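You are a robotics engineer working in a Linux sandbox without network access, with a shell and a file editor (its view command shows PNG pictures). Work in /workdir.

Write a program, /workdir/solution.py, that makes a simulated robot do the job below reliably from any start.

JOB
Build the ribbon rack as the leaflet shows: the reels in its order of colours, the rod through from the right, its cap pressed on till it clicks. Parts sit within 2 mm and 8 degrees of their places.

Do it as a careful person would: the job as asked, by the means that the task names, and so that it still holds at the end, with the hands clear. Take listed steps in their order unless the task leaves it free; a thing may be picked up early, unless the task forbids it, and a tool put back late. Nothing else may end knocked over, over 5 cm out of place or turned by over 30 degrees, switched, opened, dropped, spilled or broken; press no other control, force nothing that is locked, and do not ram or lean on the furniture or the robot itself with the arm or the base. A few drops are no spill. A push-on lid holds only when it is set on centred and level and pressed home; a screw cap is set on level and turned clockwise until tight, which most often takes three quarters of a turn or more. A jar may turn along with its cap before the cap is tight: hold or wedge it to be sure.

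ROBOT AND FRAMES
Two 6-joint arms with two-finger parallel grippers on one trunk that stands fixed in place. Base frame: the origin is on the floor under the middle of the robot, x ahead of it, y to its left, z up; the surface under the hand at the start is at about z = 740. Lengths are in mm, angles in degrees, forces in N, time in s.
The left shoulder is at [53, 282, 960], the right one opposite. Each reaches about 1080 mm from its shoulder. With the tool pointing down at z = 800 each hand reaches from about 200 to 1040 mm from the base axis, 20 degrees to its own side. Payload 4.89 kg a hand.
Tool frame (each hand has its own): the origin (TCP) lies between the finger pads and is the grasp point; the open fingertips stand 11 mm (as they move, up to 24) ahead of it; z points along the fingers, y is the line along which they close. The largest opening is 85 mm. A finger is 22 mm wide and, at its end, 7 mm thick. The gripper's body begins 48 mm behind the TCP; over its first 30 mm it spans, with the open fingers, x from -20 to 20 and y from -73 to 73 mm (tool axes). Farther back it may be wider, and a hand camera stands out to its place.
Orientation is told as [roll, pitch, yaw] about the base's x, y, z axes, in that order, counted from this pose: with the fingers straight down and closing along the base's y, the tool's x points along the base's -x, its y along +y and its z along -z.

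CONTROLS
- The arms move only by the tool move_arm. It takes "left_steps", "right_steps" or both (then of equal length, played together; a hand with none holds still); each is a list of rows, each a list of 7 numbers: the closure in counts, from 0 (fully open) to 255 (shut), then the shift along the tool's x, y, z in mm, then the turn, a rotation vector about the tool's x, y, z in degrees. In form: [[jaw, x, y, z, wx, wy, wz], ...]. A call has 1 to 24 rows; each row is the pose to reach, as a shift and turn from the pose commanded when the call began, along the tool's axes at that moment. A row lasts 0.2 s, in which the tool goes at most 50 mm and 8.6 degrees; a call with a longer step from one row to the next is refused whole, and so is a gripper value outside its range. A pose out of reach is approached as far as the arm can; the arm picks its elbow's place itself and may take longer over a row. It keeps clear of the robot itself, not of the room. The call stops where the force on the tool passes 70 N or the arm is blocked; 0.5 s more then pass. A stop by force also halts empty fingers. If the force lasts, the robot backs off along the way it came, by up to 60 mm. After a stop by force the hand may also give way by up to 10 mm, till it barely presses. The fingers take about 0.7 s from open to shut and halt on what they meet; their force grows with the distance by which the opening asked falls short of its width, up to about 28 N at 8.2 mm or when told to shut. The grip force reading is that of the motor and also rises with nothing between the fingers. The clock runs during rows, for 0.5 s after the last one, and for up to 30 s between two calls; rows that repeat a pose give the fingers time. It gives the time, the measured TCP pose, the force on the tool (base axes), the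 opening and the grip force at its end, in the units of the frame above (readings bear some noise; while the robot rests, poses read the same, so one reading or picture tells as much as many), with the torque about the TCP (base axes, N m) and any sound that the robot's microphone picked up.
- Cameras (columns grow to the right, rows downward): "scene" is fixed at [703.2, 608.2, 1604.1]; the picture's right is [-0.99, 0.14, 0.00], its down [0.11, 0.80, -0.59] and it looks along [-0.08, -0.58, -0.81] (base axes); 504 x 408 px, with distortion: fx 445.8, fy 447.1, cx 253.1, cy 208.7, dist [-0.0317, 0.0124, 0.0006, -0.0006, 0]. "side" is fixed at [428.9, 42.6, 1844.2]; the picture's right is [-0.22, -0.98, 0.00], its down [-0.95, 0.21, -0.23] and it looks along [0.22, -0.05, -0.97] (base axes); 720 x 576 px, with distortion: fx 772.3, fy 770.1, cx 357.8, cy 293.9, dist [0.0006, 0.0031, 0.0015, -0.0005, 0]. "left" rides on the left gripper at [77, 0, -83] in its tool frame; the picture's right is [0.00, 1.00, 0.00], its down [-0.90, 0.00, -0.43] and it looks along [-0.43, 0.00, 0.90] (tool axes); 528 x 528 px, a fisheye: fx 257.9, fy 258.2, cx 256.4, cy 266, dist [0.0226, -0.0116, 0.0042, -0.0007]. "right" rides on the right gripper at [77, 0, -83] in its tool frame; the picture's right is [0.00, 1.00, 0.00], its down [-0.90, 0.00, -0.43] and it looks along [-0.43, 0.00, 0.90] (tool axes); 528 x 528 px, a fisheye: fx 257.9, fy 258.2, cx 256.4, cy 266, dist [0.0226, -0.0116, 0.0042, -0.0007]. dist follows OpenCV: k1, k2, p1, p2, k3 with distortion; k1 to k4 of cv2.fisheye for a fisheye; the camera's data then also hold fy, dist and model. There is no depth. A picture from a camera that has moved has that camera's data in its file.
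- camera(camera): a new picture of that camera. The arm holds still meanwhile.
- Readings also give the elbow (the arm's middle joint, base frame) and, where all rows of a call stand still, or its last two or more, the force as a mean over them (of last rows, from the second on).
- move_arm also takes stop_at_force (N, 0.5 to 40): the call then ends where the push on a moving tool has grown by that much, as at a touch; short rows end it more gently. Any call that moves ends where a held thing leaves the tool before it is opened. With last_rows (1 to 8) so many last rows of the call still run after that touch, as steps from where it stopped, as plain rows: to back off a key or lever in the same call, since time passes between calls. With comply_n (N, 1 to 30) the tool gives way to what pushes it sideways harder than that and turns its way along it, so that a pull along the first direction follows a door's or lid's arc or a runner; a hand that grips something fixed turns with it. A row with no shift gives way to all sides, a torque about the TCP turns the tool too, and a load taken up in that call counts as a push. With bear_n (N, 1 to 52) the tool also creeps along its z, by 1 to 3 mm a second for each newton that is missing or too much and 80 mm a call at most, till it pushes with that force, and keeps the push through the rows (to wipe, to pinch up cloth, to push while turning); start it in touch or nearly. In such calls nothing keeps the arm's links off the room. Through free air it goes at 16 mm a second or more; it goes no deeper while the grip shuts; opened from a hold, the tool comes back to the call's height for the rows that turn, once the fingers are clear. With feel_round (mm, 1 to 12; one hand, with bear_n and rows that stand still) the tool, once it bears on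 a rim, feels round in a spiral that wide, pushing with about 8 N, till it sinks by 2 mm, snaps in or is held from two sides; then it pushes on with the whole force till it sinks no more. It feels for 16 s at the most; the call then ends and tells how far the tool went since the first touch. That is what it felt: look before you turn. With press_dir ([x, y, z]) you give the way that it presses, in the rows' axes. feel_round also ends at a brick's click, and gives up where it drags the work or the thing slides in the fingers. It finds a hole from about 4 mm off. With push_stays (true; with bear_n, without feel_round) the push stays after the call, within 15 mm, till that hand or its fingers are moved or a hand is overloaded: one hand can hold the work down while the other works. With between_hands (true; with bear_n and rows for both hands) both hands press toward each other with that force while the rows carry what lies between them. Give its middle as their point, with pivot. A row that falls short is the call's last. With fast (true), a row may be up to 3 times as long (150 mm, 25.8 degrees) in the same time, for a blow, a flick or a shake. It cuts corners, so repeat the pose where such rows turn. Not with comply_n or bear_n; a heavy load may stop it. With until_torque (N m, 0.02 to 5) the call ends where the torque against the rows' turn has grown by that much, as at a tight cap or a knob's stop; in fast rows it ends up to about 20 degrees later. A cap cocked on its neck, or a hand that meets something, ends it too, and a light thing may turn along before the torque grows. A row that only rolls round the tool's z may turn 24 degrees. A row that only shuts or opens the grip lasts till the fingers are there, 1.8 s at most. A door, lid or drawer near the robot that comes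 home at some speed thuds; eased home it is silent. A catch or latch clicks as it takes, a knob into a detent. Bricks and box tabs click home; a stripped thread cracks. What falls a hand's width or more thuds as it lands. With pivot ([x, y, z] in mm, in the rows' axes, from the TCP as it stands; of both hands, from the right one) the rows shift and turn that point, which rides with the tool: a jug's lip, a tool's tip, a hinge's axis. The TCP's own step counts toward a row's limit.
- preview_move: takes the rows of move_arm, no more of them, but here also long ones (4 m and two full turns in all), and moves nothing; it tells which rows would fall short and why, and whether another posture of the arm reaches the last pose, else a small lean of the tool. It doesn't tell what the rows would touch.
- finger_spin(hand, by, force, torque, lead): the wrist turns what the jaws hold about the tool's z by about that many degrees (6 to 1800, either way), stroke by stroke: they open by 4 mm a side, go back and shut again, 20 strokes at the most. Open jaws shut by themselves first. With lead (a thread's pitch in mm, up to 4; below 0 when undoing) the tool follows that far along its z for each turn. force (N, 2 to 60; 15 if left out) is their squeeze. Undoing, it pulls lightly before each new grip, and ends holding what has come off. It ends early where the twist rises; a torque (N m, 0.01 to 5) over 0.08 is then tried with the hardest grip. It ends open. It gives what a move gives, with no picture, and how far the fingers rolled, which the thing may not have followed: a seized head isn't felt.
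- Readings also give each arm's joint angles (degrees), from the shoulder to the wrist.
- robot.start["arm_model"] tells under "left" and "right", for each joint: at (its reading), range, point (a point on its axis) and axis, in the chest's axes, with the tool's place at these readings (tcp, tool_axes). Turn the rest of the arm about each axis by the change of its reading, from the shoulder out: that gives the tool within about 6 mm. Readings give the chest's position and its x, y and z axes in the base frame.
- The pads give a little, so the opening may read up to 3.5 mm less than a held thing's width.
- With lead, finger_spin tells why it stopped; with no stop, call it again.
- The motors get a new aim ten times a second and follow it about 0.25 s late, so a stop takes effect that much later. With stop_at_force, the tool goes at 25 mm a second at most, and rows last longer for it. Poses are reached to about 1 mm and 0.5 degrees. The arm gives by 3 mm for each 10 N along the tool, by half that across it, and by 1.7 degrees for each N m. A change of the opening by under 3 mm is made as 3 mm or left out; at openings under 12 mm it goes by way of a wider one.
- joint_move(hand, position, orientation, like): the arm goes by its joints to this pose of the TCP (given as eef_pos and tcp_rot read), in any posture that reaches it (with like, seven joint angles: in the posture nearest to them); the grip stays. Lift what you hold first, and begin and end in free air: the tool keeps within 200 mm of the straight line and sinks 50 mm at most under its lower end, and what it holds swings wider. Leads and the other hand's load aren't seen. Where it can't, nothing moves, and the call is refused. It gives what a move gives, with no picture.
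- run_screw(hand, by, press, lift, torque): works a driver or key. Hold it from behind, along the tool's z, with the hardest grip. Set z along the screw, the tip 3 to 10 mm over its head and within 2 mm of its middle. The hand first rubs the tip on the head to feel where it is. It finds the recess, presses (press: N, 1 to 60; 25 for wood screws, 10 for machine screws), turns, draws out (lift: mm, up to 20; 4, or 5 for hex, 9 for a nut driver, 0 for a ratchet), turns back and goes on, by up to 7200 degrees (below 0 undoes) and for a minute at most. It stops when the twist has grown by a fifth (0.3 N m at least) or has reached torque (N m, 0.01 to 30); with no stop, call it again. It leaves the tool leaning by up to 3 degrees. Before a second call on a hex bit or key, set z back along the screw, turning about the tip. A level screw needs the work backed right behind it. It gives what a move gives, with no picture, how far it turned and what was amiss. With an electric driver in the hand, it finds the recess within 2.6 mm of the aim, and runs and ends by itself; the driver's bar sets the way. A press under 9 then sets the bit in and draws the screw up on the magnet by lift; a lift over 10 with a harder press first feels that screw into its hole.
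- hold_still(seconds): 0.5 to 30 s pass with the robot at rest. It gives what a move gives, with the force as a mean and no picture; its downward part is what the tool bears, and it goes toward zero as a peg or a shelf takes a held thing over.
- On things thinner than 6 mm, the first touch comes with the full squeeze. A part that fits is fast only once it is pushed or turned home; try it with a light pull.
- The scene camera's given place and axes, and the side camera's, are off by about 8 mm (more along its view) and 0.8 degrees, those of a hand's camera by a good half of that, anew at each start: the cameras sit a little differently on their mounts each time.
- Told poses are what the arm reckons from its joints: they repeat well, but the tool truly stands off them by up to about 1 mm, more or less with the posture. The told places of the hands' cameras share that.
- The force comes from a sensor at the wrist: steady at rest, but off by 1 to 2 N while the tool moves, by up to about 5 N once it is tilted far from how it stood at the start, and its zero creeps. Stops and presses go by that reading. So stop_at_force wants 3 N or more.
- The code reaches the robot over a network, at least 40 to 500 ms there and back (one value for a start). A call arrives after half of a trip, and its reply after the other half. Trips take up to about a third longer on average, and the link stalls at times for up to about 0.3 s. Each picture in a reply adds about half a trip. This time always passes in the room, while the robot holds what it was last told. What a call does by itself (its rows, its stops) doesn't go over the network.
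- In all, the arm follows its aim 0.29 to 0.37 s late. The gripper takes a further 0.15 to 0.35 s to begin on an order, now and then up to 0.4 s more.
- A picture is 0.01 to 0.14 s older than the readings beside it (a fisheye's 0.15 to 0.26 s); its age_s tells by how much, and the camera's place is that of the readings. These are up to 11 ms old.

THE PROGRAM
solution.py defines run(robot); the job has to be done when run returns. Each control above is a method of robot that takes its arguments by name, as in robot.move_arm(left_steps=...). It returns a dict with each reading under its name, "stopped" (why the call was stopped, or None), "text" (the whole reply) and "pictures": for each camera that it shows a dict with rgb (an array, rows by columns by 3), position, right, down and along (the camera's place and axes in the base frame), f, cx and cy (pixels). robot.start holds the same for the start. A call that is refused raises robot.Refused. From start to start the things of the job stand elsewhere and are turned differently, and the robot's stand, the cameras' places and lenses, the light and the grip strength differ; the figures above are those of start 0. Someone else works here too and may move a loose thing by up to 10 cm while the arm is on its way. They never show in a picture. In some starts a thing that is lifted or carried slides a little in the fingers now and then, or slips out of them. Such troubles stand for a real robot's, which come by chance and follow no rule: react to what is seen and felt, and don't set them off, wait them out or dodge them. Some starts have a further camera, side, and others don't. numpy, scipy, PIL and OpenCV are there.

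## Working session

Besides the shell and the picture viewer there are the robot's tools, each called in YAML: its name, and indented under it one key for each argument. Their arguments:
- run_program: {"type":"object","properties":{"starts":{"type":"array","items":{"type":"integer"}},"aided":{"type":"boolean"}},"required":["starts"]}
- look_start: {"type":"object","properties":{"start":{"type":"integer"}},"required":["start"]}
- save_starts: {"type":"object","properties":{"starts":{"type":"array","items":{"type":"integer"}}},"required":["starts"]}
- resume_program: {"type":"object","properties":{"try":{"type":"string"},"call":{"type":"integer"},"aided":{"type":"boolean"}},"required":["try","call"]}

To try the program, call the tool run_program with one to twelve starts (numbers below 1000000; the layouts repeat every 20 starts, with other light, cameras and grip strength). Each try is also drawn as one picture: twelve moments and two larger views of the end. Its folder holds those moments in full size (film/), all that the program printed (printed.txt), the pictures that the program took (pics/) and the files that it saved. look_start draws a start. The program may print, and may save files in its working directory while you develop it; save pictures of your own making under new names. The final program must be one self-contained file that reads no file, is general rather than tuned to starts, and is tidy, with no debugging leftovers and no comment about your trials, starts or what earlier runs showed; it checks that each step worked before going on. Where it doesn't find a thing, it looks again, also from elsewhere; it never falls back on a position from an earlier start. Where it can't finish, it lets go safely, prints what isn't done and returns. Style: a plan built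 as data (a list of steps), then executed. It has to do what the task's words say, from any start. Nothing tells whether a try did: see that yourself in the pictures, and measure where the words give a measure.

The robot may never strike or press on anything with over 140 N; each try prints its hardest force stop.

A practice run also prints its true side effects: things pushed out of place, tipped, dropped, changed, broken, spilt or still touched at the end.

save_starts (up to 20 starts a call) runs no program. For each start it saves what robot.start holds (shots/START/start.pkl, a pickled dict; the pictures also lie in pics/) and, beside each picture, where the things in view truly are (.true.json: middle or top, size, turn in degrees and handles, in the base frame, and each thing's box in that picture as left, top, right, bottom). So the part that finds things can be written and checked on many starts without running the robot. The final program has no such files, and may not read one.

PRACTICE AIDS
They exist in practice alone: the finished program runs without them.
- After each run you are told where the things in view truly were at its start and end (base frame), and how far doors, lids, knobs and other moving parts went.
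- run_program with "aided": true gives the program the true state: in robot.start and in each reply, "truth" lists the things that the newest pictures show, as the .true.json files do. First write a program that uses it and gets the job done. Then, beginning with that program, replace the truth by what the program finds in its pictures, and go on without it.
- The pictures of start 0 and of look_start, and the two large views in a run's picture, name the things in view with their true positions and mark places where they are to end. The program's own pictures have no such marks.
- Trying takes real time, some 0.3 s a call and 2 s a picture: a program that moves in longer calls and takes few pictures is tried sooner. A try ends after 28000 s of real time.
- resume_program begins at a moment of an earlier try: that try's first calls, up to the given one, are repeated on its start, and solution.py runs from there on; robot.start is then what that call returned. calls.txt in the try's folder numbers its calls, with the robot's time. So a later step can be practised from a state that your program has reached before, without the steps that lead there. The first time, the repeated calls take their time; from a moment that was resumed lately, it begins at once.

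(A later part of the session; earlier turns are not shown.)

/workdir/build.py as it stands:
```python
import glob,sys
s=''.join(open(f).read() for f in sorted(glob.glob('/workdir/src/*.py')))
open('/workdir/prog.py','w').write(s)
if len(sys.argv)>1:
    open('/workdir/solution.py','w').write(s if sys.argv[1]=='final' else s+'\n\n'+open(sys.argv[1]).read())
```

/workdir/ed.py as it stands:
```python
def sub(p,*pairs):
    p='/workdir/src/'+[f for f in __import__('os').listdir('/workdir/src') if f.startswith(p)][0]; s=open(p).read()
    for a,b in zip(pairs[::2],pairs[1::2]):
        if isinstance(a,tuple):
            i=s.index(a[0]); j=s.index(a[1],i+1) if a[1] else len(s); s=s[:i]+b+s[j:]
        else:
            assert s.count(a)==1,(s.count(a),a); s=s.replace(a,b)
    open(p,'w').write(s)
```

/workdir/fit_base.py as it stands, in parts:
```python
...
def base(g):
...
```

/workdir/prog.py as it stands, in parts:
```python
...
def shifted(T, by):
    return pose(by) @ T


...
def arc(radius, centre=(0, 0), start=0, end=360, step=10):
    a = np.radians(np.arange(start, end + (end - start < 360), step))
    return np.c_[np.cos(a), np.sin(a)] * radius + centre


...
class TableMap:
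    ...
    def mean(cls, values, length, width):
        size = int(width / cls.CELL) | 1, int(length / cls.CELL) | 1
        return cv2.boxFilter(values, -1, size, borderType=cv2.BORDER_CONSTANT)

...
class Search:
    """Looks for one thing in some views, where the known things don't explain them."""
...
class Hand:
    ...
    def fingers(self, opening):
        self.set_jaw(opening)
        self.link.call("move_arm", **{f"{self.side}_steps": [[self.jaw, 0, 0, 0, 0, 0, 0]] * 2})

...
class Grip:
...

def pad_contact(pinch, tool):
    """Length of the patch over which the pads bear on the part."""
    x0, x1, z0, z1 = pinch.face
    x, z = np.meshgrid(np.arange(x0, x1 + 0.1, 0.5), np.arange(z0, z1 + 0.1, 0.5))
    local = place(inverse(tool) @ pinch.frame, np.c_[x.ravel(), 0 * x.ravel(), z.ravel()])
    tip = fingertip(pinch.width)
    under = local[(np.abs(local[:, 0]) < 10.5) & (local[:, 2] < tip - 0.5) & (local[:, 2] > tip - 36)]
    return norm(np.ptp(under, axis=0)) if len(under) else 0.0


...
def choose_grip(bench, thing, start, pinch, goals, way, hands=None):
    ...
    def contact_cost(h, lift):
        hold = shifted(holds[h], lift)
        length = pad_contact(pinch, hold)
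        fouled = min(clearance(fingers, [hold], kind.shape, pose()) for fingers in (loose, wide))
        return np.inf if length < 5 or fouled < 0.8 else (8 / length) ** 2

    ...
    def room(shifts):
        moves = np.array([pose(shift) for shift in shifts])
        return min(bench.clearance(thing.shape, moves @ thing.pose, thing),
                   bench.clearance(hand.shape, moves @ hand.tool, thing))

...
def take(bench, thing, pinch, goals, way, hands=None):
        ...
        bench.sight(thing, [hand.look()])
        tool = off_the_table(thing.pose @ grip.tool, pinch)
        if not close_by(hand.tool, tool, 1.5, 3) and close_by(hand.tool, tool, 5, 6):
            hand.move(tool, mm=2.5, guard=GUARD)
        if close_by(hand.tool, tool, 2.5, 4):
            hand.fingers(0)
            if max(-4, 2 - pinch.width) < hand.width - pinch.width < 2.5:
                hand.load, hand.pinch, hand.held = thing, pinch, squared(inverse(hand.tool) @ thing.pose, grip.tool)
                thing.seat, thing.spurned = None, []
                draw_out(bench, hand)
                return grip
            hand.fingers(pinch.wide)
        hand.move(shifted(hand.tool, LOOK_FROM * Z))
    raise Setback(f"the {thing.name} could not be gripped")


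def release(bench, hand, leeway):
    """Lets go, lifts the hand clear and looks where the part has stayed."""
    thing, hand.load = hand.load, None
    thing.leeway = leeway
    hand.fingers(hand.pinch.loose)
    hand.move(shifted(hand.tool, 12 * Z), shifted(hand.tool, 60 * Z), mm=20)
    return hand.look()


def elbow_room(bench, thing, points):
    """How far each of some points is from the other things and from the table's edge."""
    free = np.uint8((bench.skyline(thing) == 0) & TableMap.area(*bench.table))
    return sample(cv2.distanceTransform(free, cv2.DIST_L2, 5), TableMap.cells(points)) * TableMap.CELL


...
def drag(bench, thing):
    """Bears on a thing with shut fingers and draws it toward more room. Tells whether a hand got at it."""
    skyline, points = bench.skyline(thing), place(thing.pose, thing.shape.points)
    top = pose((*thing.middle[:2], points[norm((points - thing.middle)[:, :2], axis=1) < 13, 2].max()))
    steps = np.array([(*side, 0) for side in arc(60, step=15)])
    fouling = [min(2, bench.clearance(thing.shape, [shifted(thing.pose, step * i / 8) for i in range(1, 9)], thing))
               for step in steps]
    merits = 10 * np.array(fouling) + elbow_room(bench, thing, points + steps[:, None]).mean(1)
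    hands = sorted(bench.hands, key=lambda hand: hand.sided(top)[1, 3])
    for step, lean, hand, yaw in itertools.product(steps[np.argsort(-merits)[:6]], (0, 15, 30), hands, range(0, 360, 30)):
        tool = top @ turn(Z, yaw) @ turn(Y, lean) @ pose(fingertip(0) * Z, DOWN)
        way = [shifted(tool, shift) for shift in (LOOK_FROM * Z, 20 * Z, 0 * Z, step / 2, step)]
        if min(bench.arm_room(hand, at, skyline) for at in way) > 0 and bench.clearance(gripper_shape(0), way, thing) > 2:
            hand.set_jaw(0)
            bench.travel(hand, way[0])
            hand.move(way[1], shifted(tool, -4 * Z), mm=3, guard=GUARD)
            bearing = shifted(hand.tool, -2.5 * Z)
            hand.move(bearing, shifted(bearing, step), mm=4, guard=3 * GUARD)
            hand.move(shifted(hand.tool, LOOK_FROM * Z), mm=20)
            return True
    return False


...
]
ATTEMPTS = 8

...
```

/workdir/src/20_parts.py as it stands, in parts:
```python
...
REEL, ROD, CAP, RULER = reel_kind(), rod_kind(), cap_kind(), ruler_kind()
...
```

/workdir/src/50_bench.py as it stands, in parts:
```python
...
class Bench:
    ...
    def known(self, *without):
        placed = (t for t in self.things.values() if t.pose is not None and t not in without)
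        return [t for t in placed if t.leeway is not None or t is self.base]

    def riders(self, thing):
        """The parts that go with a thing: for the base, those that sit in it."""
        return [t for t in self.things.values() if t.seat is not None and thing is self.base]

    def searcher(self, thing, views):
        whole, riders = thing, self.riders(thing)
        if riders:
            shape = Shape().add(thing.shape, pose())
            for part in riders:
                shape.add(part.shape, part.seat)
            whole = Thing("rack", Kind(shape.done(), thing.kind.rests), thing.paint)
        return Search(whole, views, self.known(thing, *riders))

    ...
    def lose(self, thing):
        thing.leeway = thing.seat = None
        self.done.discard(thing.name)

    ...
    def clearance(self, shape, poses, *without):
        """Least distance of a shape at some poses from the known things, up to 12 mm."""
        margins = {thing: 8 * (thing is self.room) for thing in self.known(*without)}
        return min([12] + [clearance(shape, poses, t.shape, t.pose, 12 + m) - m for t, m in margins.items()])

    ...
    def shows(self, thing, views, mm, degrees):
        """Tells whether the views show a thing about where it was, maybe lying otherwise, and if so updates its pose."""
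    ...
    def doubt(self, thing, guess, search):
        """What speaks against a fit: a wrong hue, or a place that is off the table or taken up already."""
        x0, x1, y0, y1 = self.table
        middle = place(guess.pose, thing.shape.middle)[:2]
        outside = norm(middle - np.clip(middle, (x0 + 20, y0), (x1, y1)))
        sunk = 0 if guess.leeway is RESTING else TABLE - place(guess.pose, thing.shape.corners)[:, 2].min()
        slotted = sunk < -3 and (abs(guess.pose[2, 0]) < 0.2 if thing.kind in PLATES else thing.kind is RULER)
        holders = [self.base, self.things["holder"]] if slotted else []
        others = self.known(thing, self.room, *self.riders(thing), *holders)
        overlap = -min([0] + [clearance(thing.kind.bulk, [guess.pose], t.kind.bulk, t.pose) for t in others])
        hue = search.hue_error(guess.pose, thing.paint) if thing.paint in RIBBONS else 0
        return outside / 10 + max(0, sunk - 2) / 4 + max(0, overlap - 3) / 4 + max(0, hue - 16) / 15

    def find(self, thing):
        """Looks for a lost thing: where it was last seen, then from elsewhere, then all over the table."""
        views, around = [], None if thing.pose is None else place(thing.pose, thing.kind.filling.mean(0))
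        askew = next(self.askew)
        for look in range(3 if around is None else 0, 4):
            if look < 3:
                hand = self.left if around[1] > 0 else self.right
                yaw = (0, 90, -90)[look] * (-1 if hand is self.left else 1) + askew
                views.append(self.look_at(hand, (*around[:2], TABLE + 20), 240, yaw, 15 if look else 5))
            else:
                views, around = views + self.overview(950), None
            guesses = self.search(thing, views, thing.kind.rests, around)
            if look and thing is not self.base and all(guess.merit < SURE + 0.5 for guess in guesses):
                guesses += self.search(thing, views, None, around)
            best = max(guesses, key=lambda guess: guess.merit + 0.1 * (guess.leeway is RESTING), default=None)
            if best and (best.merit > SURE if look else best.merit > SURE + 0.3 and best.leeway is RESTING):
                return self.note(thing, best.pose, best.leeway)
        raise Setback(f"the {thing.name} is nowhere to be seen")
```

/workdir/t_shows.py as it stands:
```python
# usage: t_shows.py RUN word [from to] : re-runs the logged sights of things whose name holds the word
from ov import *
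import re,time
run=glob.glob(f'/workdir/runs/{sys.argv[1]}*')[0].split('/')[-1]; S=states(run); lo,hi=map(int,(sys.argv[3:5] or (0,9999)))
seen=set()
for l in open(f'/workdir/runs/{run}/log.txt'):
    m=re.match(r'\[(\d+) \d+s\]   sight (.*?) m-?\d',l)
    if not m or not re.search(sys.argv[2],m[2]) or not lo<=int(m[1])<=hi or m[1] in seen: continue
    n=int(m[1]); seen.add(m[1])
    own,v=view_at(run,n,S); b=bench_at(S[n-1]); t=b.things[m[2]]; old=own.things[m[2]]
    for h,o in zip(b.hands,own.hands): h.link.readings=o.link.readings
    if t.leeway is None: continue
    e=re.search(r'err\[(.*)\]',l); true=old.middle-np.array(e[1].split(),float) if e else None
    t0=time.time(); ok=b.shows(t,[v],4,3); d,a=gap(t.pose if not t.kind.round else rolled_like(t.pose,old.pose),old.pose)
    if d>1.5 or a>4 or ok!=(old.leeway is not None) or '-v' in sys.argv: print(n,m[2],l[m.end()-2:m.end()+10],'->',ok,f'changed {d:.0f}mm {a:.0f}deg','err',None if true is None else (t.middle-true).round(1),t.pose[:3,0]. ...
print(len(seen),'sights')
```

```bash
cd /workdir && export OMP_NUM_THREADS=1 OPENBLAS_NUM_THREADS=1 && awk '/STEP divider 2/{f=1} f' runs/025_start120/log.txt | cut -c1-160 | grep -v "None\|in_rack" | head -64
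```

```text
[119 362s] STEP divider 2 cpu 74
[119 362s]   grip divider 2 w48+18 left c1.2 t4/4 s0
[121 366s]   sight divider 2 m1.65 q0.91 n64 moved[-0.1 -0.3  1.5] 0.4deg cpu0.2 err[0.6 0.9 0.5]
[123 371s]   sight divider 2 m1.70 q0.90 n62 moved[-0.3 -0.1  0.2] 0.2deg cpu0.2 err[0.3 0.8 0.8]
[124 374s]   fingers left 0 -> 48.0
[125 381s]   ! practice drop [] ('left', array([730.9,  19.2, 853.8]), array([-7.,  0., 20.]))
[125 381s] PRINT divider 2: the divider 2 has left the left hand
[126 382s]   ! stopped in row 4 (left hand): the held thing left the tool; the commanded p [] ('left', array([732.3,  19.7, 869. ]), array([ 0.7, -1. , -0.3]))
[129 390s]   search divider 2 1 views rests 1.28[784.  85. 764.] 1.28[784.  85. 764.] 0.99[731.  19. 748.]
[131 398s]   search divider 2 2 views rests 1.11[783.  85. 764.] 1.11[783.  85. 764.] 1.08[743.  21. 766.]
[131 398s]   search divider 2 2 views free 1.37[779.  73. 800.] 0.99[731.  19. 748.] -0.77[784.  29. 751.]
[131 398s]   find divider 2 True err[32.6 -3.6 -0.5]
[131 398s] STEP divider 2 cpu 84
[131 398s]   grip divider 2 w5+8 left c3.7 t42/4 s0
[133 433s]   sight divider 2 m1.05 q0.60 n32 moved[0.6 0.5 3.7] 7.7deg cpu0.1 err[33.2 -3.1  3.2]
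[133 433s]   grip divider 2 w5+8 left c2.2 t17/15 s0
[136 443s]   sight divider 2 m1.19 q0.42 n18 moved[ 0.1 -4.9 -2. ] 1.5deg cpu0.1 err[33.3 -8.   1.2]
[136 443s]   grip divider 2 w5+8 left c1.9 t17/15 s0
[139 452s]   sight divider 2 m1.49 q0.57 n33 moved[ 1.  -0.2  0.1] 1.4deg cpu0.1 err[34.3 -8.1  1.3]
[140 456s]   ! stopped in row 9 (left hand): the force on the tool changed by as much as w [] ('left', array([778.5,  35.2, 823.8]), array([ 0.9, -0.9,  0.6]))
[141 456s]   sight divider 2 m1.37 q0.51 n36 moved[0.1 0.7 1.3] 0.8deg cpu0.1 err[35.4 -8.4  2.6]
[142 459s]   grip divider 2 w5+8 left c1.4 t16/15 s0
[145 468s]   sight divider 2 m1.20 q0.44 n19 moved[-0.2 -2.9 -4.8] 10.2deg cpu0.1 err[ 35.3 -11.4  -2.2]
[145 468s] PRINT divider 2: the divider 2 could not be gripped
[147 472s] STEP divider 2 cpu 137
[147 472s]   grip divider 2 w5+18 left c2.5 t26/15 s0
[150 511s]   sight divider 2 m1.34 q0.46 n33 moved[ 0.5 -0.1  0. ] 1.0deg cpu0.2 err[ 35.7 -11.4  -2.2]
[152 516s]   sight divider 2 m1.49 q0.59 n41 moved[ 1.3  8.  -1.5] 4.3deg cpu0.2 err[37.  -3.5 -3.7]
[153 518s]   grip divider 2 w5+18 left c4.3 t45/0 s0
[155 521s]   sight divider 2 m1.39 q0.50 n37 moved[-0.3 -2.5 -1. ] 1.2deg cpu0.1 err[36.8 -6.  -4.7]
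[157 526s]   sight divider 2 m1.39 q0.50 n37 moved[-0.7 -5.6 -2.6] 2.0deg cpu0.1 err[ 36.  -12.6  -7.2]
[158 529s]   grip divider 2 w5+18 left c2.5 t27/15 s0
[161 538s]   sight divider 2 m1.37 q0.50 n22 moved[ -0.1  -2.3 -10.7] 10.0deg cpu0.1 err[ 36.  -12.9 -17.9]
[161 538s]   grip divider 2 w5+18 left c4.0 t11/41 s0
[163 541s]   sight divider 2 m1.33 q0.49 n37 moved[1.  1.5 1.5] 2.1deg cpu0.1 err[ 37.  -11.4 -16.4]
[164 544s]   ! stopped in row 7 (left hand): the force on the tool changed by as much as w [] ('left', array([780.4,  30.9, 825.3]), array([ 0.5, -1.1,  1.2]))
[165 544s]   sight divider 2 m1.37 q0.50 n22 moved[-1.5 -3.5  2.2] 5.9deg cpu0.1 err[ 35.5 -15.9 -14.1]
[166 547s] PRINT divider 2: the divider 2 could not be gripped
[168 550s] STEP divider 2 cpu 186
[168 550s]   grip divider 2 w5+18 left c2.9 t18/30 s0
[171 590s]   sight divider 2 m1.33 q0.47 n33 moved[ 0.6 -0.  -0.1] 1.3deg cpu0.2 err[ 36.1 -15.9 -14.2]
[173 594s]   sight divider 2 m1.38 q0.49 n33 moved[-0.3 -0.4 -0.4] 0.9deg cpu0.2 err[ 35.8 -16.3 -14.6]
[174 597s]   ! stopped in row 4 (left hand): the force on the tool changed by as much as w [] ('left', array([779.5,  23.8, 802. ]), array([-0.3, -0.3, -0.5]))
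[175 599s]   fingers left 0 -> 0.0
[176 601s]   fingers left 23 -> 22.8
[177 603s]   grip divider 2 w5+18 left c2.9 t18/30 s0
[180 612s]   sight divider 2 m1.41 q0.50 n22 moved[-0.1  1.2  1.2] 2.0deg cpu0.2 err[ 34.7 -15.1 -13.3]
[182 616s]   sight divider 2 m1.39 q0.50 n22 moved[  0.7  -0.8 -12.1] 8.4deg cpu0.1 err[ 35.4 -15.9 -25.4]
[183 619s]   grip divider 2 w5+8 left c3.9 t18/38 s0
[185 623s]   sight divider 2 m1.31 q0.46 n35 moved[ 1.  -0.4 -0.1] 2.2deg cpu0.1 err[ 36.4 -16.3 -25.5]
[186 627s]   ! stopped in row 12 (left hand): the force on the tool changed by as much as  [] ('left', array([781.1,  23.3, 796.8]), array([-0.2,  0.3, -0.6]))
[187 627s]   sight divider 2 m1.36 q0.50 n22 moved[-0.   1.1 -1.8] 4.2deg cpu0.2 err[ 36.4 -15.2 -27.3]
[194 652s]   search divider 2 1 views rests 1.37[789.  87. 764.] 1.36[786.  62. 821.] 1.33[786.  64. 740.]
[196 660s]   search divider 2 2 views rests 1.24[788.  87. 764.] 1.24[788.  87. 764.] 1.20[787.  81. 764.]
[196 660s]   search divider 2 2 views free 1.20[786.  46. 749.] 0.86[731.  19. 748.] -2.35[681.  22. 771.]
[196 660s]   find divider 2 True err[ 37.2   3.5 -17.2]
[196 660s]   grip divider 2 w5+8 left c6.4 t37/52 s0
[199 700s]   sight divider 2 m0.65 q0.20 n11 moved[-1.2 -0.3 -0. ] 1.7deg cpu0.1 err[ 37.2   3.5 -17.2]
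[199 700s] PRINT divider 2: the divider 2 is not where it was
[203 711s]   search divider 2 1 views rests 1.38[786.  87. 780.] 1.37[789.  92. 765.] 0.99[786.  92. 764.]
[205 718s]   search divider 2 2 views rests 1.24[788.  94. 764.] 0.95[783.  28. 764.] 0.91[781.  12. 764.]
[205 718s]   search divider 2 2 views free 0.85[732.  20. 748.] -2.29[752.  17. 752.] -4.76[789.  93. 738.]
[205 718s]   find divider 2 True err[ 36.9   9.8 -17.9]
[205 718s] STEP divider 2 cpu 320
```

```bash
cd /workdir && export OMP_NUM_THREADS=1 OPENBLAS_NUM_THREADS=1 && python3 mx.py "025_start120:129:divider 2" "025_start120:131:divider 2" "025_start120:133:divider 2" "025_start120:139:divider 2" "025_start120:194:divider 2" "025_start120:205:divider 2" -h140 2>&1 | tail -3; sed -n 20,30p runs/025_start120/calls.txt >/dev/null; grep -n "^12[3-6] " runs/025_start120/calls.txt | cut -c1-250
```

```text
123:123 371.0 s camera
124:124 373.9 s move_arm
125:125 380.8 s move_arm
126:126 382.2 s move_arm
```

View /workdir/v/a.png

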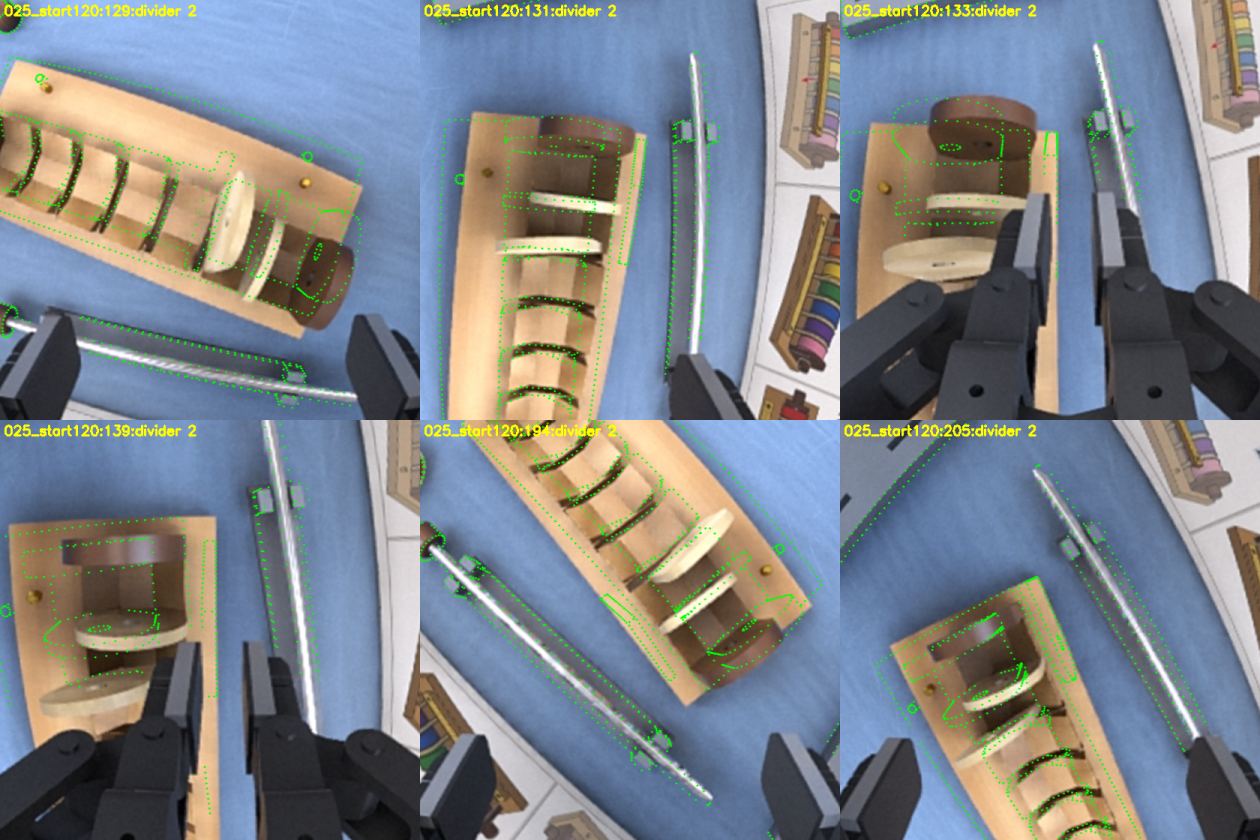

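```bash
cd /workdir && export OMP_NUM_THREADS=1 OPENBLAS_NUM_THREADS=1 && awk '/STEP rod/{f=1} f' runs/025_start127/log.txt | cut -c1-160 | grep -v "None\|in_rack" | head -24; grep "PRINT" runs/025_start127/log.txt | head -12;  python3 mx.py "025_start127:436:rod" "025_start127:440:rod" "025_start127:442:rod" "025_start127:444:rod" -h200 2>&1 | tail -3
```

```text
[434 1366s] STEP rod cpu 509
[434 1366s]   grip rod w8+18 right c2.0 t0/0 s88
[436 1375s]   sight rod m0.05 q0.33 n33 moved[-0.6  0.   0. ] 0.3deg cpu0.2 
[436 1375s] PRINT rod: the rod is not where it was
[440 1386s]   search rod 1 views rests 1.14[856. -51. 760.] 0.88[ 722. -126.  789.] 0.79[ 883. -132.  772.]
[442 1395s]   search rod 2 views rests 1.08[857. -49. 752.] 1.07[856. -50. 757.] 0.96[ 723. -121.  789.]
[442 1395s]   search rod 2 views free 1.06[856. -51. 760.] 0.96[ 723. -121.  789.] -2.23[857. -79. 832.]
[445 1418s]   search rod 3 views rests 1.06[857. -49. 752.] 0.86[ 723. -121.  789.] 0.51[913. -27. 751.]
[445 1418s]   search rod 3 views free 0.86[ 723. -121.  789.] -32.03[ 743. -103.  764.] -37.81[856. -54. 753.]
[463 1474s]   search rod 11 views rests 1.06[857. -49. 752.] 0.90[ 723. -121.  789.] 0.72[859. 127. 752.]
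[463 1474s]   search rod 11 views free 0.90[ 723. -121.  789.] -37.81[856. -54. 753.] -49.33[859. 136. 754.]
[463 1474s]   find rod False 
[463 1474s] PRINT rod: the rod is nowhere to be seen
[467 1512s]   search rod 1 views rests 1.04[856. -51. 760.] 0.97[ 722. -120.  789.] 0.28[933. -73. 760.]
[469 1520s]   search rod 2 views rests 0.91[856. -51. 760.] 0.89[ 720. -132.  790.] 0.20[920. -78. 751.]
[469 1520s]   search rod 2 views free 0.89[ 720. -132.  790.] -17.76[856. -54. 757.] -24.25[853. -66. 784.]
[472 1540s]   search rod 3 views rests 1.00[856. -51. 760.] 0.81[ 722. -124.  789.] 0.28[905. -45. 760.]
[472 1540s]   search rod 3 views free 0.81[ 722. -124.  789.] -2.78[ 743. -111.  769.] -17.32[856. -53. 757.]
[490 1594s]   search rod 11 views rests 1.00[856. -51. 760.] 0.87[ 721. -124.  790.] 0.78[859. 126. 751.]
[490 1594s]   search rod 11 views free 0.87[ 721. -124.  790.] -1.08[ 621. -123.  754.] -17.32[856. -53. 757.]
[490 1594s]   find rod False 
[490 1594s] PRINT rod: the rod is nowhere to be seen
[494 1632s]   search rod 1 views rests 1.03[858. -49. 751.] 0.80[884. -91. 767.] 0.66[ 718. -200.  789.]
[496 1641s]   search rod 2 views rests 1.08[857. -49. 752.] 0.82[ 891. -134.  748.] 0.79[ 722. -120.  789.]
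[59 165s] PRINT right cheek: the right cheek has left the left hand
[113 291s] PRINT divider 3: the divider 3 has left the left hand
[152 452s] PRINT divider 3: the divider 3 is not where it was
[200 571s] PRINT divider 5: the divider 5 has left the left hand
[240 816s] PRINT divider 5: no grip brings the divider 5 to its seat
[323 1036s] PRINT orange reel: the orange reel has left the right hand
[370 1191s] PRINT blue reel: the blue reel has left the right hand
[436 1375s] PRINT rod: the rod is not where it was
[463 1474s] PRINT rod: the rod is nowhere to be seen
[490 1594s] PRINT rod: the rod is nowhere to be seen
[518 1719s] PRINT rod: the rod is nowhere to be seen
[545 1844s] PRINT rod: the rod is nowhere to be seen
    f=files[cams.index(n)-len(cams)]
            ~~~~~~~~~~^^^
ValueError: 444 is not in list
```

```bash
cd /workdir && export OMP_NUM_THREADS=1 OPENBLAS_NUM_THREADS=1 && python3 mx.py "025_start127:436:rod" "025_start127:440:rod" "025_start127:442:rod" "025_start127:445:rod" -h200 2>&1 | tail -3
```

```text
(no output)
```

View /workdir/v/a.png

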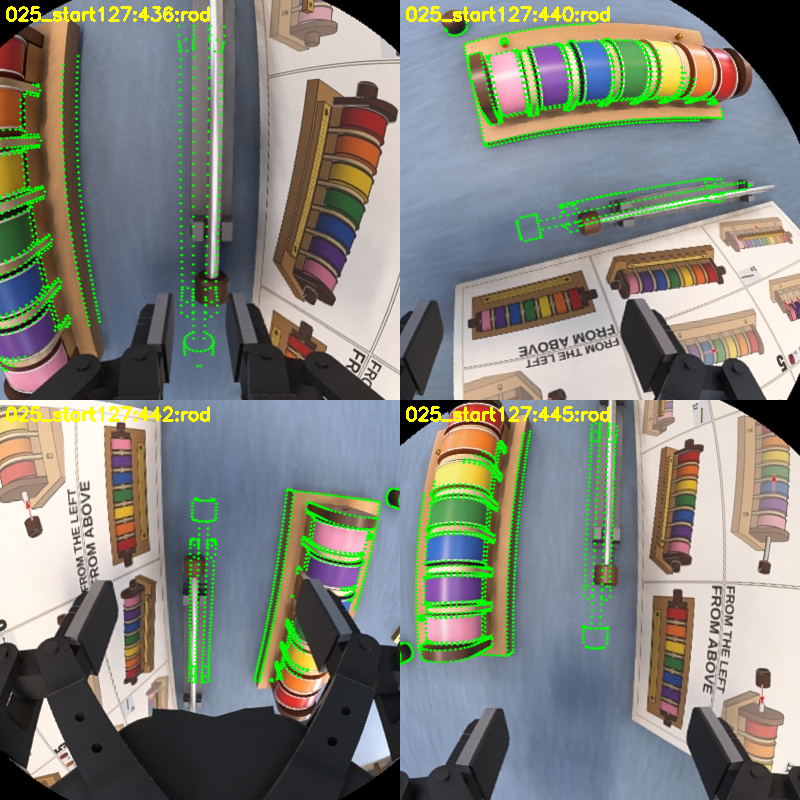

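```bash
cd /workdir && export OMP_NUM_THREADS=1 OPENBLAS_NUM_THREADS=1 && for f in runs/01[35689]*/log.txt runs/025*/log.txt; do awk -v F=$f '/STEP/{if($0!~last){dropped=0}; last=$4" "$5} /has left/{dropped=1} /is not where it was/{ if(!dropped && !s[last]++) print substr(F,6,12), $0}' $f | cut -c1-110; done; ls runs/025_start127 runs/025_start127/film | head -30
```

```text
013_start82/ [192 452s] PRINT green reel: the green reel is not where it was
013_start83/ [46 146s] PRINT standing the base: the base is not where it was
016_start91/ [251 580s] PRINT pink reel: the pink reel is not where it was
016_start95/ [257 570s] PRINT green reel: the green reel is not where it was
016_start99/ [393 816s] PRINT cap: the base is not where it was
025_start126 [269 691s] PRINT blue reel: the blue reel is not where it was
025_start127 [436 1375s] PRINT rod: the rod is not where it was
runs/025_start127:
calls.txt
film
film.png
log.txt
pics
printed.txt
solution.py
states.pkl

runs/025_start127/film:
00_0s.png
01_43s.png
02_133s.png
03_195s.png
04_277s.png
05_477s.png
06_738s.png
07_1149s.png
08_1346s.png
09_1587s.png
10_1994s.png
11_2247s.png
```

```bash
cd /workdir && export OMP_NUM_THREADS=1 OPENBLAS_NUM_THREADS=1 && grep camera runs/025_start127/calls.txt | awk '$1>95 && $1<437{printf $1" "}'; python3 mx.py "025_start127:100:rod" "025_start127:204:rod" "025_start127:327:rod" "025_start127:374:rod" "025_start127:430:rod" "025_start127:434:rod" -h200 2>&1 | tail -3
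```

```text
98 103 105 107 110 118 120 122 124 126 129 133 135 137 142 144 146 152 158 160 162 165 170 172 174 177 181 185 189 194 196 198 205 211 213 219 221 227 230 232 236 240 246 248 252 254 259 261 263 266 268 273 276 278 281 286 288 290 292 294 297 299 302 304 308 313 316 318 322 329 331 333 335 339 341 344 349 352 354 358 363 366 368 374 376 378 381 386 388 390 394 396 398 403 405 407 411 416 418 420 423 425 427 429 432 434 436     f=files[cams.index(n)-len(cams)]
            ~~~~~~~~~~^^^
ValueError: 100 is not in list
```

```bash
cd /workdir && export OMP_NUM_THREADS=1 OPENBLAS_NUM_THREADS=1 && python3 mx.py "025_start127:425:stand" "025_start127:429:stand" "025_start127:432:stand" "025_start127:434:stand" -h200 2>&1 | tail -3
```

```text
(no output)
```

View /workdir/v/a.png

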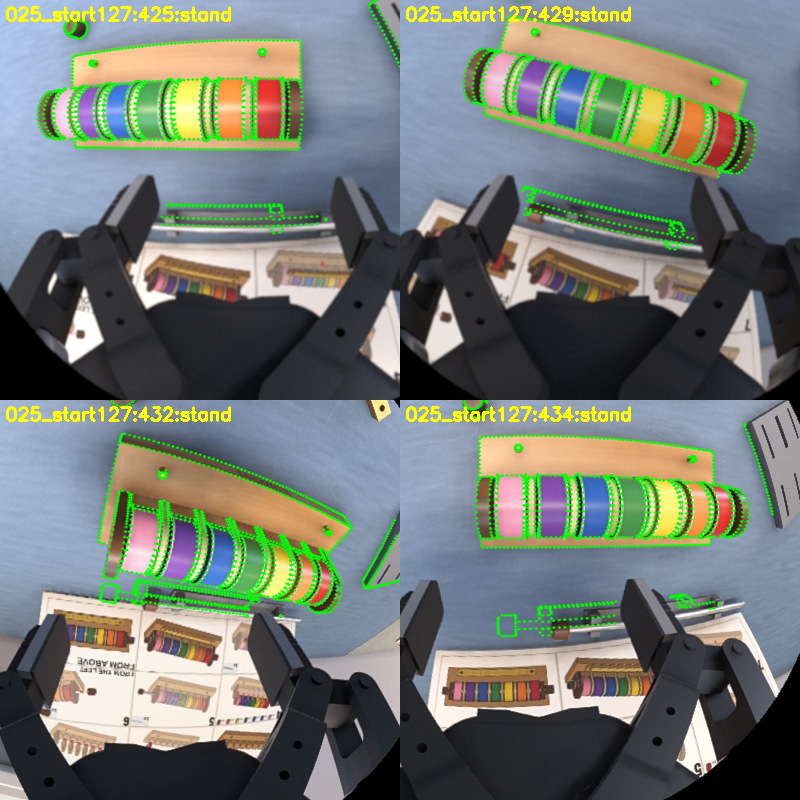

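```bash
cd /workdir && export OMP_NUM_THREADS=1 OPENBLAS_NUM_THREADS=1 && python3 mx.py "025_start127:118:stand" "025_start127:205:stand" "025_start127:299:stand" "025_start127:329:stand" "025_start127:374:stand" "025_start127:396:stand" -h140 2>&1 | tail -3; grep -n "practice drop\|find" runs/025_start127/log.txt | head -14 | cut -c1-150
```

```text
1:[0 0s] STEP finding the kit cpu 1
24:[59 165s]   ! practice drop [] ('left', array([706.6, 120.1, 893. ]), array([-0.6,  0.2, -0.5]))
28:[63 174s]   find right cheek True err[-0.7  0.5  0.3]
70:[113 291s]   ! practice drop [] ('left', array([730.9,  14.1, 844. ]), array([-0.1, -0.9,  0.3]))
78:[120 310s]   find divider 3 True err[ 7.6 -3.6 -3.6]
116:[158 469s]   find divider 3 True err[-0.3 -0.2  0.5]
152:[200 571s]   ! practice drop [] ('left', array([726. , -50.9, 843.7]), array([ 0. , -0.9,  0.1]))
156:[205 586s]   find divider 5 True err[  2.6  -0.8 -10.5]
176:[213 642s]   find divider 5 True err[ 0.2 -0.4  0.3]
195:[221 703s]   find divider 5 True err[-0.5  0.2 -0.4]
212:[227 753s]   find divider 5 True err[ 0.   1.2 -2.3]
284:[323 1036s]   ! practice drop [] ('right', array([732.2,  46.4, 868.1]), array([0.1, 0.1, 1.2]))
292:[331 1060s]   find orange reel True err[0.1 0.  0.5]
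321:[370 1191s]   ! practice drop [] ('right', array([ 702. , -259.2,  822.4]), array([-0.9, -0.1,  0.2]))
```

View /workdir/v/a.png

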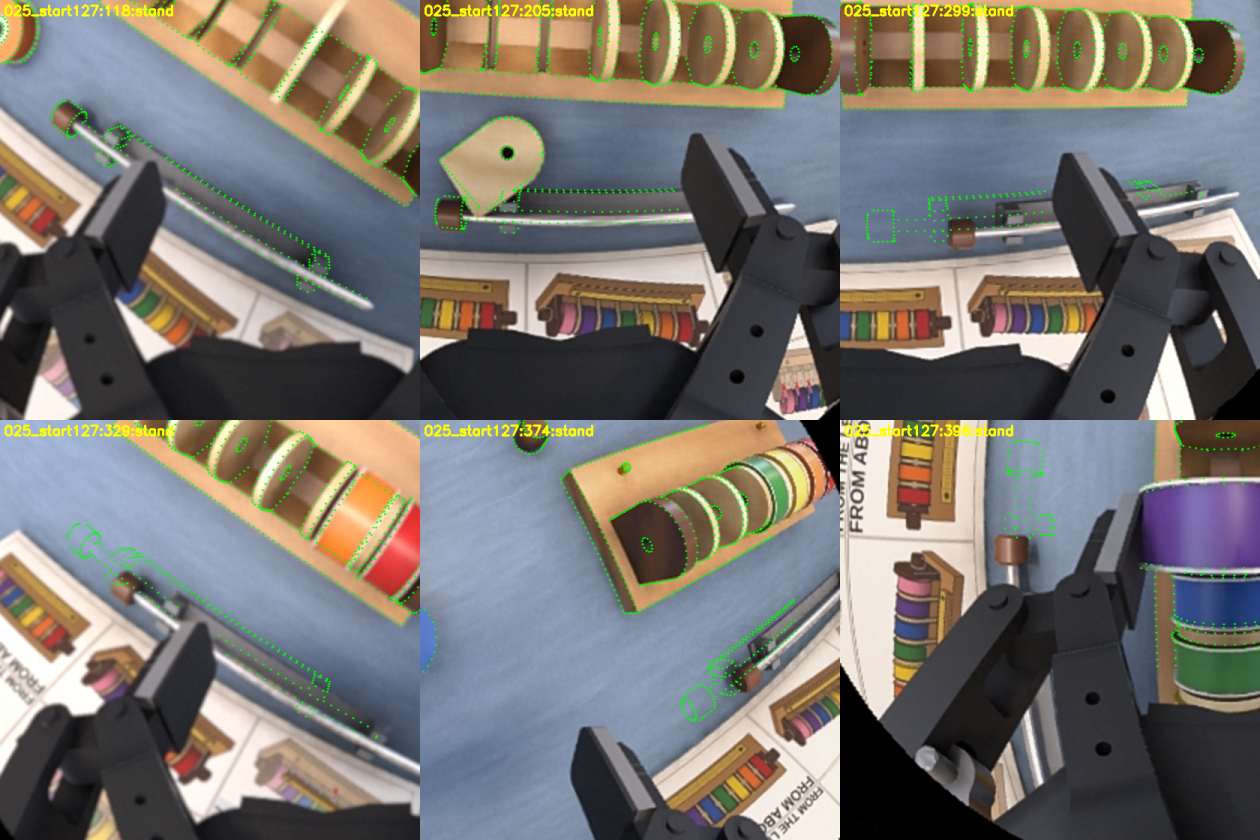

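```bash
cd /workdir && export OMP_NUM_THREADS=1 OPENBLAS_NUM_THREADS=1 && sed -n 152,235p runs/025_start127/log.txt | grep -v "in_rack" | cut -c1-190 | awk '/None/{n++; next} {if(n) print "   ("n" None)"; n=0; print}'; python3 mx.py "025_start127:205:divider 5" "025_start127:213:divider 5" "025_start127:221:divider 5" "025_start127:227:divider 5" -h140 2>&1 | tail -3
```

```text
[200 571s]   ! practice drop [] ('left', array([726. , -50.9, 843.7]), array([ 0. , -0.9,  0.1]))
[200 571s] PRINT divider 5: the divider 5 has left the left hand
[205 586s]   search divider 5 1 views rests 1.70[ 833. -110.  743.] 1.68[ 833. -110.  743.] 1.21[726. -54. 748.]
[205 586s]   find divider 5 True err[  2.6  -0.8 -10.5]
[205 586s] STEP divider 5 cpu 168
   (13 None)
[207 624s]   ! stopped in row 15 (right hand): the force on the tool changed by as much as [] ('right', array([812.1, -83.7, 785.6]), array([-0.4,  0. ,  1.4]))
[211 634s]   search divider 5 1 views rests 1.97[ 831. -109.  749.] 1.97[ 831. -109.  749.] 1.64[ 831. -108.  743.]
[213 642s]   search divider 5 2 views rests 1.97[ 830. -110.  755.] 1.74[ 831. -109.  747.] 1.56[ 831. -109.  743.]
[213 642s]   find divider 5 True err[ 0.2 -0.4  0.3]
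   (13 None)
[215 684s]   ! stopped in row 19 (right hand): the force on the tool changed by as much as [] ('right', array([810.6, -82.9, 784.5]), array([-0.7, -0.1,  1.6]))
[219 695s]   search divider 5 1 views rests 2.05[ 829. -108.  755.] 2.05[ 829. -108.  752.] 1.88[ 829. -108.  742.]
[221 703s]   search divider 5 2 views rests 2.13[ 829. -107.  752.] 2.09[ 829. -108.  754.] 1.80[ 829. -108.  743.]
[221 703s]   find divider 5 True err[-0.5  0.2 -0.4]
   (13 None)
[223 743s]   ! stopped in row 20 (right hand): the force on the tool changed by as much as [] ('right', array([809.6, -80.1, 779.7]), array([-0.3,  0.1,  1.6]))
[227 753s]   search divider 5 1 views rests 1.90[839. -54. 743.] 1.90[839. -54. 743.] 1.13[792.  -8. 743.]
[227 753s]   find divider 5 True err[ 0.   1.2 -2.3]
   (1 None)
[227 753s]   grip divider 5 w48+18 left c3.8 t11/11 s0
[230 794s]   sight divider 5 m1.80 q0.66 n60 moved[ 0.5 -1.4  0.5] 0.7deg cpu0.1 err[ 0.5 -0.2 -1.8]
[232 799s]   sight divider 5 m1.62 q0.57 n52 moved[0.5 0.2 0.7] 0.3deg cpu0.2 err[ 1.  -0.1 -1.1]
[233 802s]   fingers left 0 -> 48.0
[236 809s]   held divider 5 m2.00 q0.94 n65 moved[-0.6  0.7  0.6] 3.7deg cpu0.2 err[-0.3 -0.   0.4] w 48.0
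[238 814s]   fingers left 54 -> 54.3
[240 816s]   sight divider 5 m2.21 q0.88 n78 moved[ 0.3 -0.2  0.1] 0.5deg cpu0.2 err[ 0.3 -0.2  0.6]
[240 816s] PRINT divider 5: no grip brings the divider 5 to its seat
[242 821s] STEP divider 5 cpu 430
[242 821s]   grip divider 5 w48+18 right c8.3 t60/30 s0
[246 835s]   sight divider 5 m2.16 q1.00 n78 moved[0.  0.  0.3] 0.2deg cpu0.2 err[ 0.3 -0.2  1. ]
[248 839s]   sight divider 5 m2.27 q0.99 n78 moved[-0.2 -0.  -0. ] 0.1deg cpu0.2 err[ 0.1 -0.2  0.9]
[249 842s]   fingers right 0 -> 48.0
[252 850s]   held divider 5 m1.43 q0.94 n62 moved[-0.2 -0.4 -0.1] 1.1deg cpu0.2 err[-0.5 -0.6  0.3] w 48.0
[252 850s]   sight base m1.33 q0.87 n236 moved[-0.   0.1  0.4] 0.1deg cpu0.3 err[-0.7 -0.2  0.3]
[254 853s]   held divider 5 m1.40 q0.89 n59 moved[ 0.   0.2 -0. ] 0.1deg cpu0.2 err[-0.4 -0.7  0.9] w 48.0
[254 853s]   sight base m1.34 q0.86 n239 moved[ 0.  -0.   0.1] 0.3deg cpu0.3 err[-0.8 -0.1  0.2]
[257 862s]   fingers right 54 -> 53.9
[259 864s]   sight base m1.52 q0.84 n431 moved[ 0.1 -0.2 -0.1] 0.2deg cpu0.4 err[-0.9 -0.2  0.2]
[259 864s]   grip divider 5 w48+18 right c1.2 t0/4 s0
[261 869s]   sight divider 5 m1.27 q0.93 n57 moved[0.  0.3 0.1] 1.9deg cpu0.2 err[-0.8 -0.1  0.4]
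```

View /workdir/v/a.png

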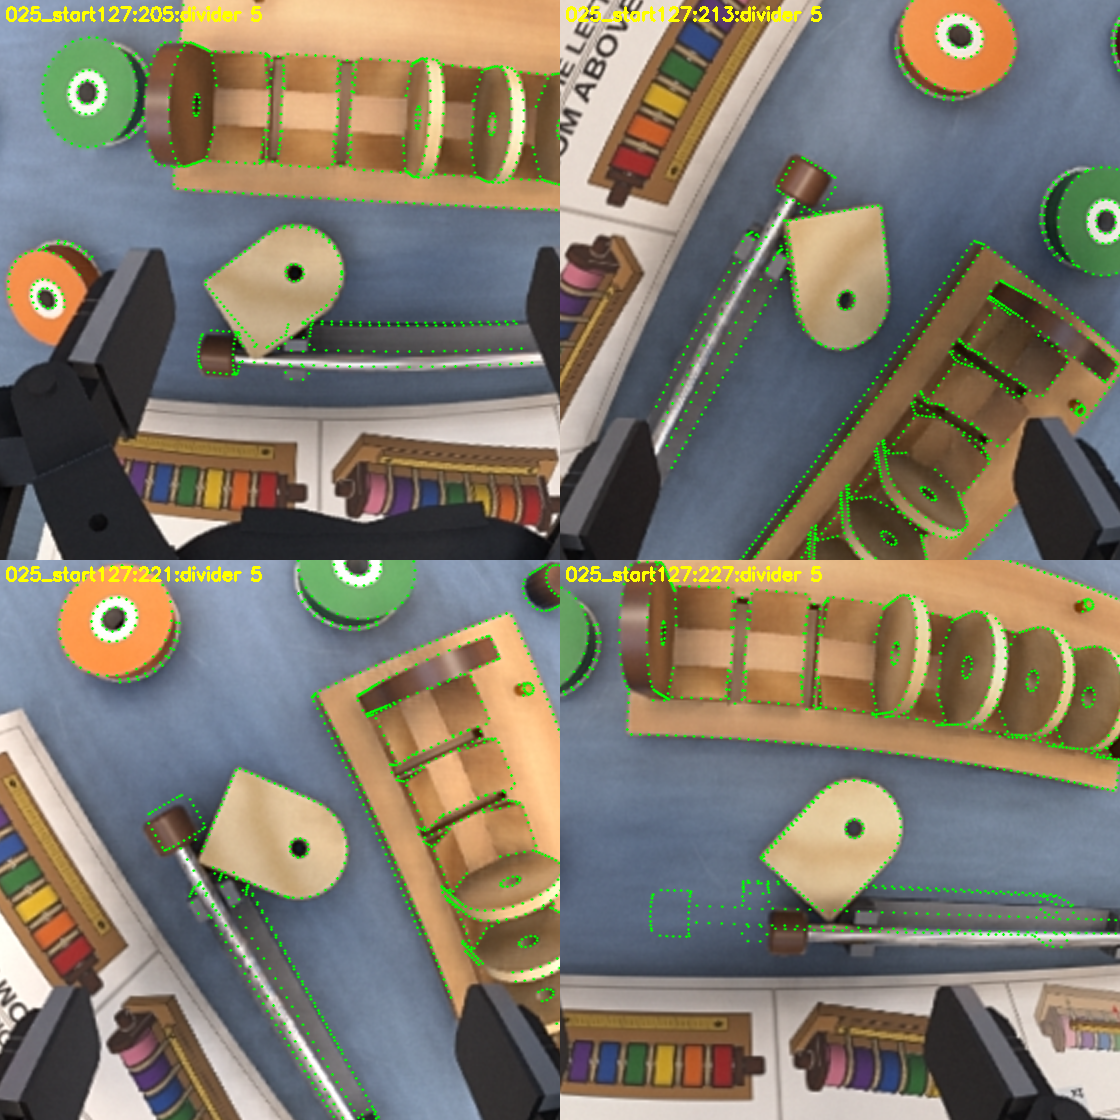

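```bash
cd /workdir && python3 - <<'EOF'
from ed import sub
sub('60','''def pad_contact(pinch, tool):
    """Length of the patch over which the pads bear on the part."""''','''def pad_contact(pinch, tool, bite):
    """Length of the patch over which the pads bear on the part, some way in from their tips."""''',
'''(local[:, 2] < tip - 0.5)''','''(local[:, 2] < tip - bite)''',
'''        length = pad_contact(pinch, hold)
''','''        length = pad_contact(pinch, hold, 3 if kind.round else 0.5)
''')
sub('70','''                thing.seat, thing.spurned = None, []
''','''                thing.seat = None
''',
'''    thing.leeway = leeway
    hand.fingers(hand.pinch.loose)''','''    thing.leeway, thing.spurned = leeway, []
    hand.fingers(hand.pinch.loose)''',
('''    steps = np.array([(*side, 0) for side in arc(60, step=15)])''','''    hands = sorted(bench.hands, key'''),
'''    snug = min(1, bench.clearance(thing.shape, [thing.pose], thing))
    steps = [np.array([*side, 0]) for mm in (15, 35, 60) for side in arc(mm, step=15)]
    steps = [step for step in steps
             if bench.clearance(thing.shape, [shifted(thing.pose, step * i / 12) for i in range(1, 13)], thing) > snug - 1]
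    steps.sort(key=lambda step: -elbow_room(bench, thing, points + step).mean())
''',
'''itertools.product(steps[np.argsort(-merits)[:6]], (0, 15, 30)''','''itertools.product(steps[:6], (0, 15, 30)''',
'''draws it toward more room.''','''draws it by a free way toward more room.''')
sub('50','''    def searcher(self, thing, views):''','''    def surroundings(self, thing, *without):
        """What a search for a thing takes as given; the stand may have moved with the rod."""
        return self.known(thing, *self.riders(thing), *[self.things["stand"]] * (thing.kind is ROD), *without)

    def searcher(self, thing, views):''',
'''Search(whole, views, self.known(thing, *riders))''','''Search(whole, views, self.surroundings(thing))''',
'''self.known(thing, self.room, *self.riders(thing), *holders)''','''self.surroundings(thing, self.room, *holders)''',
'''15 if look else 5))
''','''15 if look else 5))
                if thing is not self.base and self.base.leeway is not None and norm(around - self.base.middle) < 220:
                    self.shows(self.base, views, 8, 4)
''')
sub('90','ATTEMPTS = 8','ATTEMPTS = 12')
EOF
python3 build.py; cat t_grip.py | head -40; cat t_land.py | head -70
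```

```text
from off import *
import prog
def world(n):
    r=R0(); r.start=pickle.load(open(f'shots/{n%20}/start.pkl','rb')); b=Bench(r)
    b.table,W=pickle.load(open(f'v/world{n}.pkl','rb'))
    for k,(p,l) in W.items(): b.things[k].pose,b.things[k].leeway=p,l
    return b
def desc(g): return f"{g.hand.side[0]} c{g.cost:.1f} t{tilt(g.start@g.tool):.0f}/{tilt(g.goal@g.tool):.0f} s{g.short:.0f}"
if __name__=='__main__':
  for n in map(int,sys.argv[1:]):
    b=world(n); out=[f'{n}']; t0=time.time()
    last={}
    def take(bench,thing,pinch,goals,way,hands=None):
        t=time.time(); g=choose_grip(bench,thing,thing.pose,pinch,goals,way,hands); out.append(f"{thing.name[:3]}:{desc(g) if g else None}"+(f"({time.time()-t:.0f}s)" if time.time()-t>2 else '')); last['t']=thing; return g
    def set_down(bench,hand,goal): bench.note(last['t'],goal); out.append(f'-> {goal[:2,3].round()} {heading(goal):.0f}')
    prog.take=take; prog.set_down=set_down
    try:
        face_base(b)
        for st in [p for p in PLAN if p.seat is not None]:
            th=b.things[st.title]; th.home=st.seat; g=fetch(b,th,{'rod':[b.right],'cap':[b.left]}.get(th.name)); th.seat=st.seat; b.note(b.base,b.base.pose)
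    except Setback as e: out.append(str(e))
    print(' | '.join(out),round(time.time()-t0),flush=True)
# usage: t_land.py seed count : planner on random landing poses
from ov import *
import time, prog, re, os
rng=np.random.default_rng(int(sys.argv[1])); runs=['019_start115','019_start117','019_start119','016_start90','016_start93','016_start97']; SS={}
trace=[]
def take(bench,thing,pinch,goals,way,hands=None):
    g=choose_grip(bench,thing,thing.pose,pinch,goals,way,hands)
    if g: trace.append(f'{pinch.width}+{pinch.slack}:c{g.cost:.0f}'); g.hand.load=thing
    return g
def set_down(bench,hand,goal): hand.load.pose=goal; hand.load=None; trace.append('>'+str(goal[2,:3].round().astype(int).tolist()))
prog.take,prog.set_down=take,set_down
def travel(self,hand,goal): hand.at=goal
def move(self,*goals,mm=0,guard=None):
    if guard==3*GUARD: T.pose=shifted(T.pose,goals[1][:3,3]-goals[0][:3,3]); trace.append('drag')
Bench.travel=travel; Hand.move=move; Bench.find=lambda self,t:setattr(t,'leeway',RESTING)
for i in range(int(sys.argv[2])):
    run=rng.choice(runs); S=SS.get(run) or SS.setdefault(run,states(run))
    name=rng.choice(sys.argv[3:] or ['left cheek','divider 2','divider 5','red reel','blue reel','cap','cap','ruler','rod'])
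    n=[int(l[1:].split()[0]) for l in open(f'runs/{run}/log.txt') if f'STEP {name} ' in l][0]
    b=bench_at(S[n]); T=t=b.things[name]; t.home=[p.seat for p in PLAN if p.title==name][0]; start=t.middle
    while True:
        at=start+rng.uniform(0,1)*(b.base.middle-start)+rng.normal(0,150 if name in('cap',) or 'reel' in name else 60,3); r=rng.integers(name=='rod',len(t.kind.rests)); rest=t.kind.rests[r]
        p=on_table(*at[:2],rng.uniform(0,360))@shifted(rest,-place(rest,t.shape.middle)*(1,1,0))
        if b.table[0]+30<at[0]<b.table[1] and b.table[2]<at[1]<b.table[3] and min(clearance(t.shape,[p],o.shape,o.pose) for o in b.known(t))>0: break
    t.pose=p; trace.clear(); t0=time.time()
    try: fetch(b,t,{'cap':[b.left],'rod':[b.right]}.get(name)); res='ok'
    except Setback as e: res='FAIL '+str(e)
    if res!='ok' or len(trace)>3 or '-v' in os.environ.get('V',''): print(run,name,'rest',r,at[:2].round(),round(heading(p)),trace,res,round(time.time()-t0),flush=True)
    if res!='ok': pickle.dump((run,n,name,p),open(f'v/land_{sys.argv[1]}_{i}.pkl','wb')); print('   saved',f'v/land_{sys.argv[1]}_{i}.pkl')
print('done')
```

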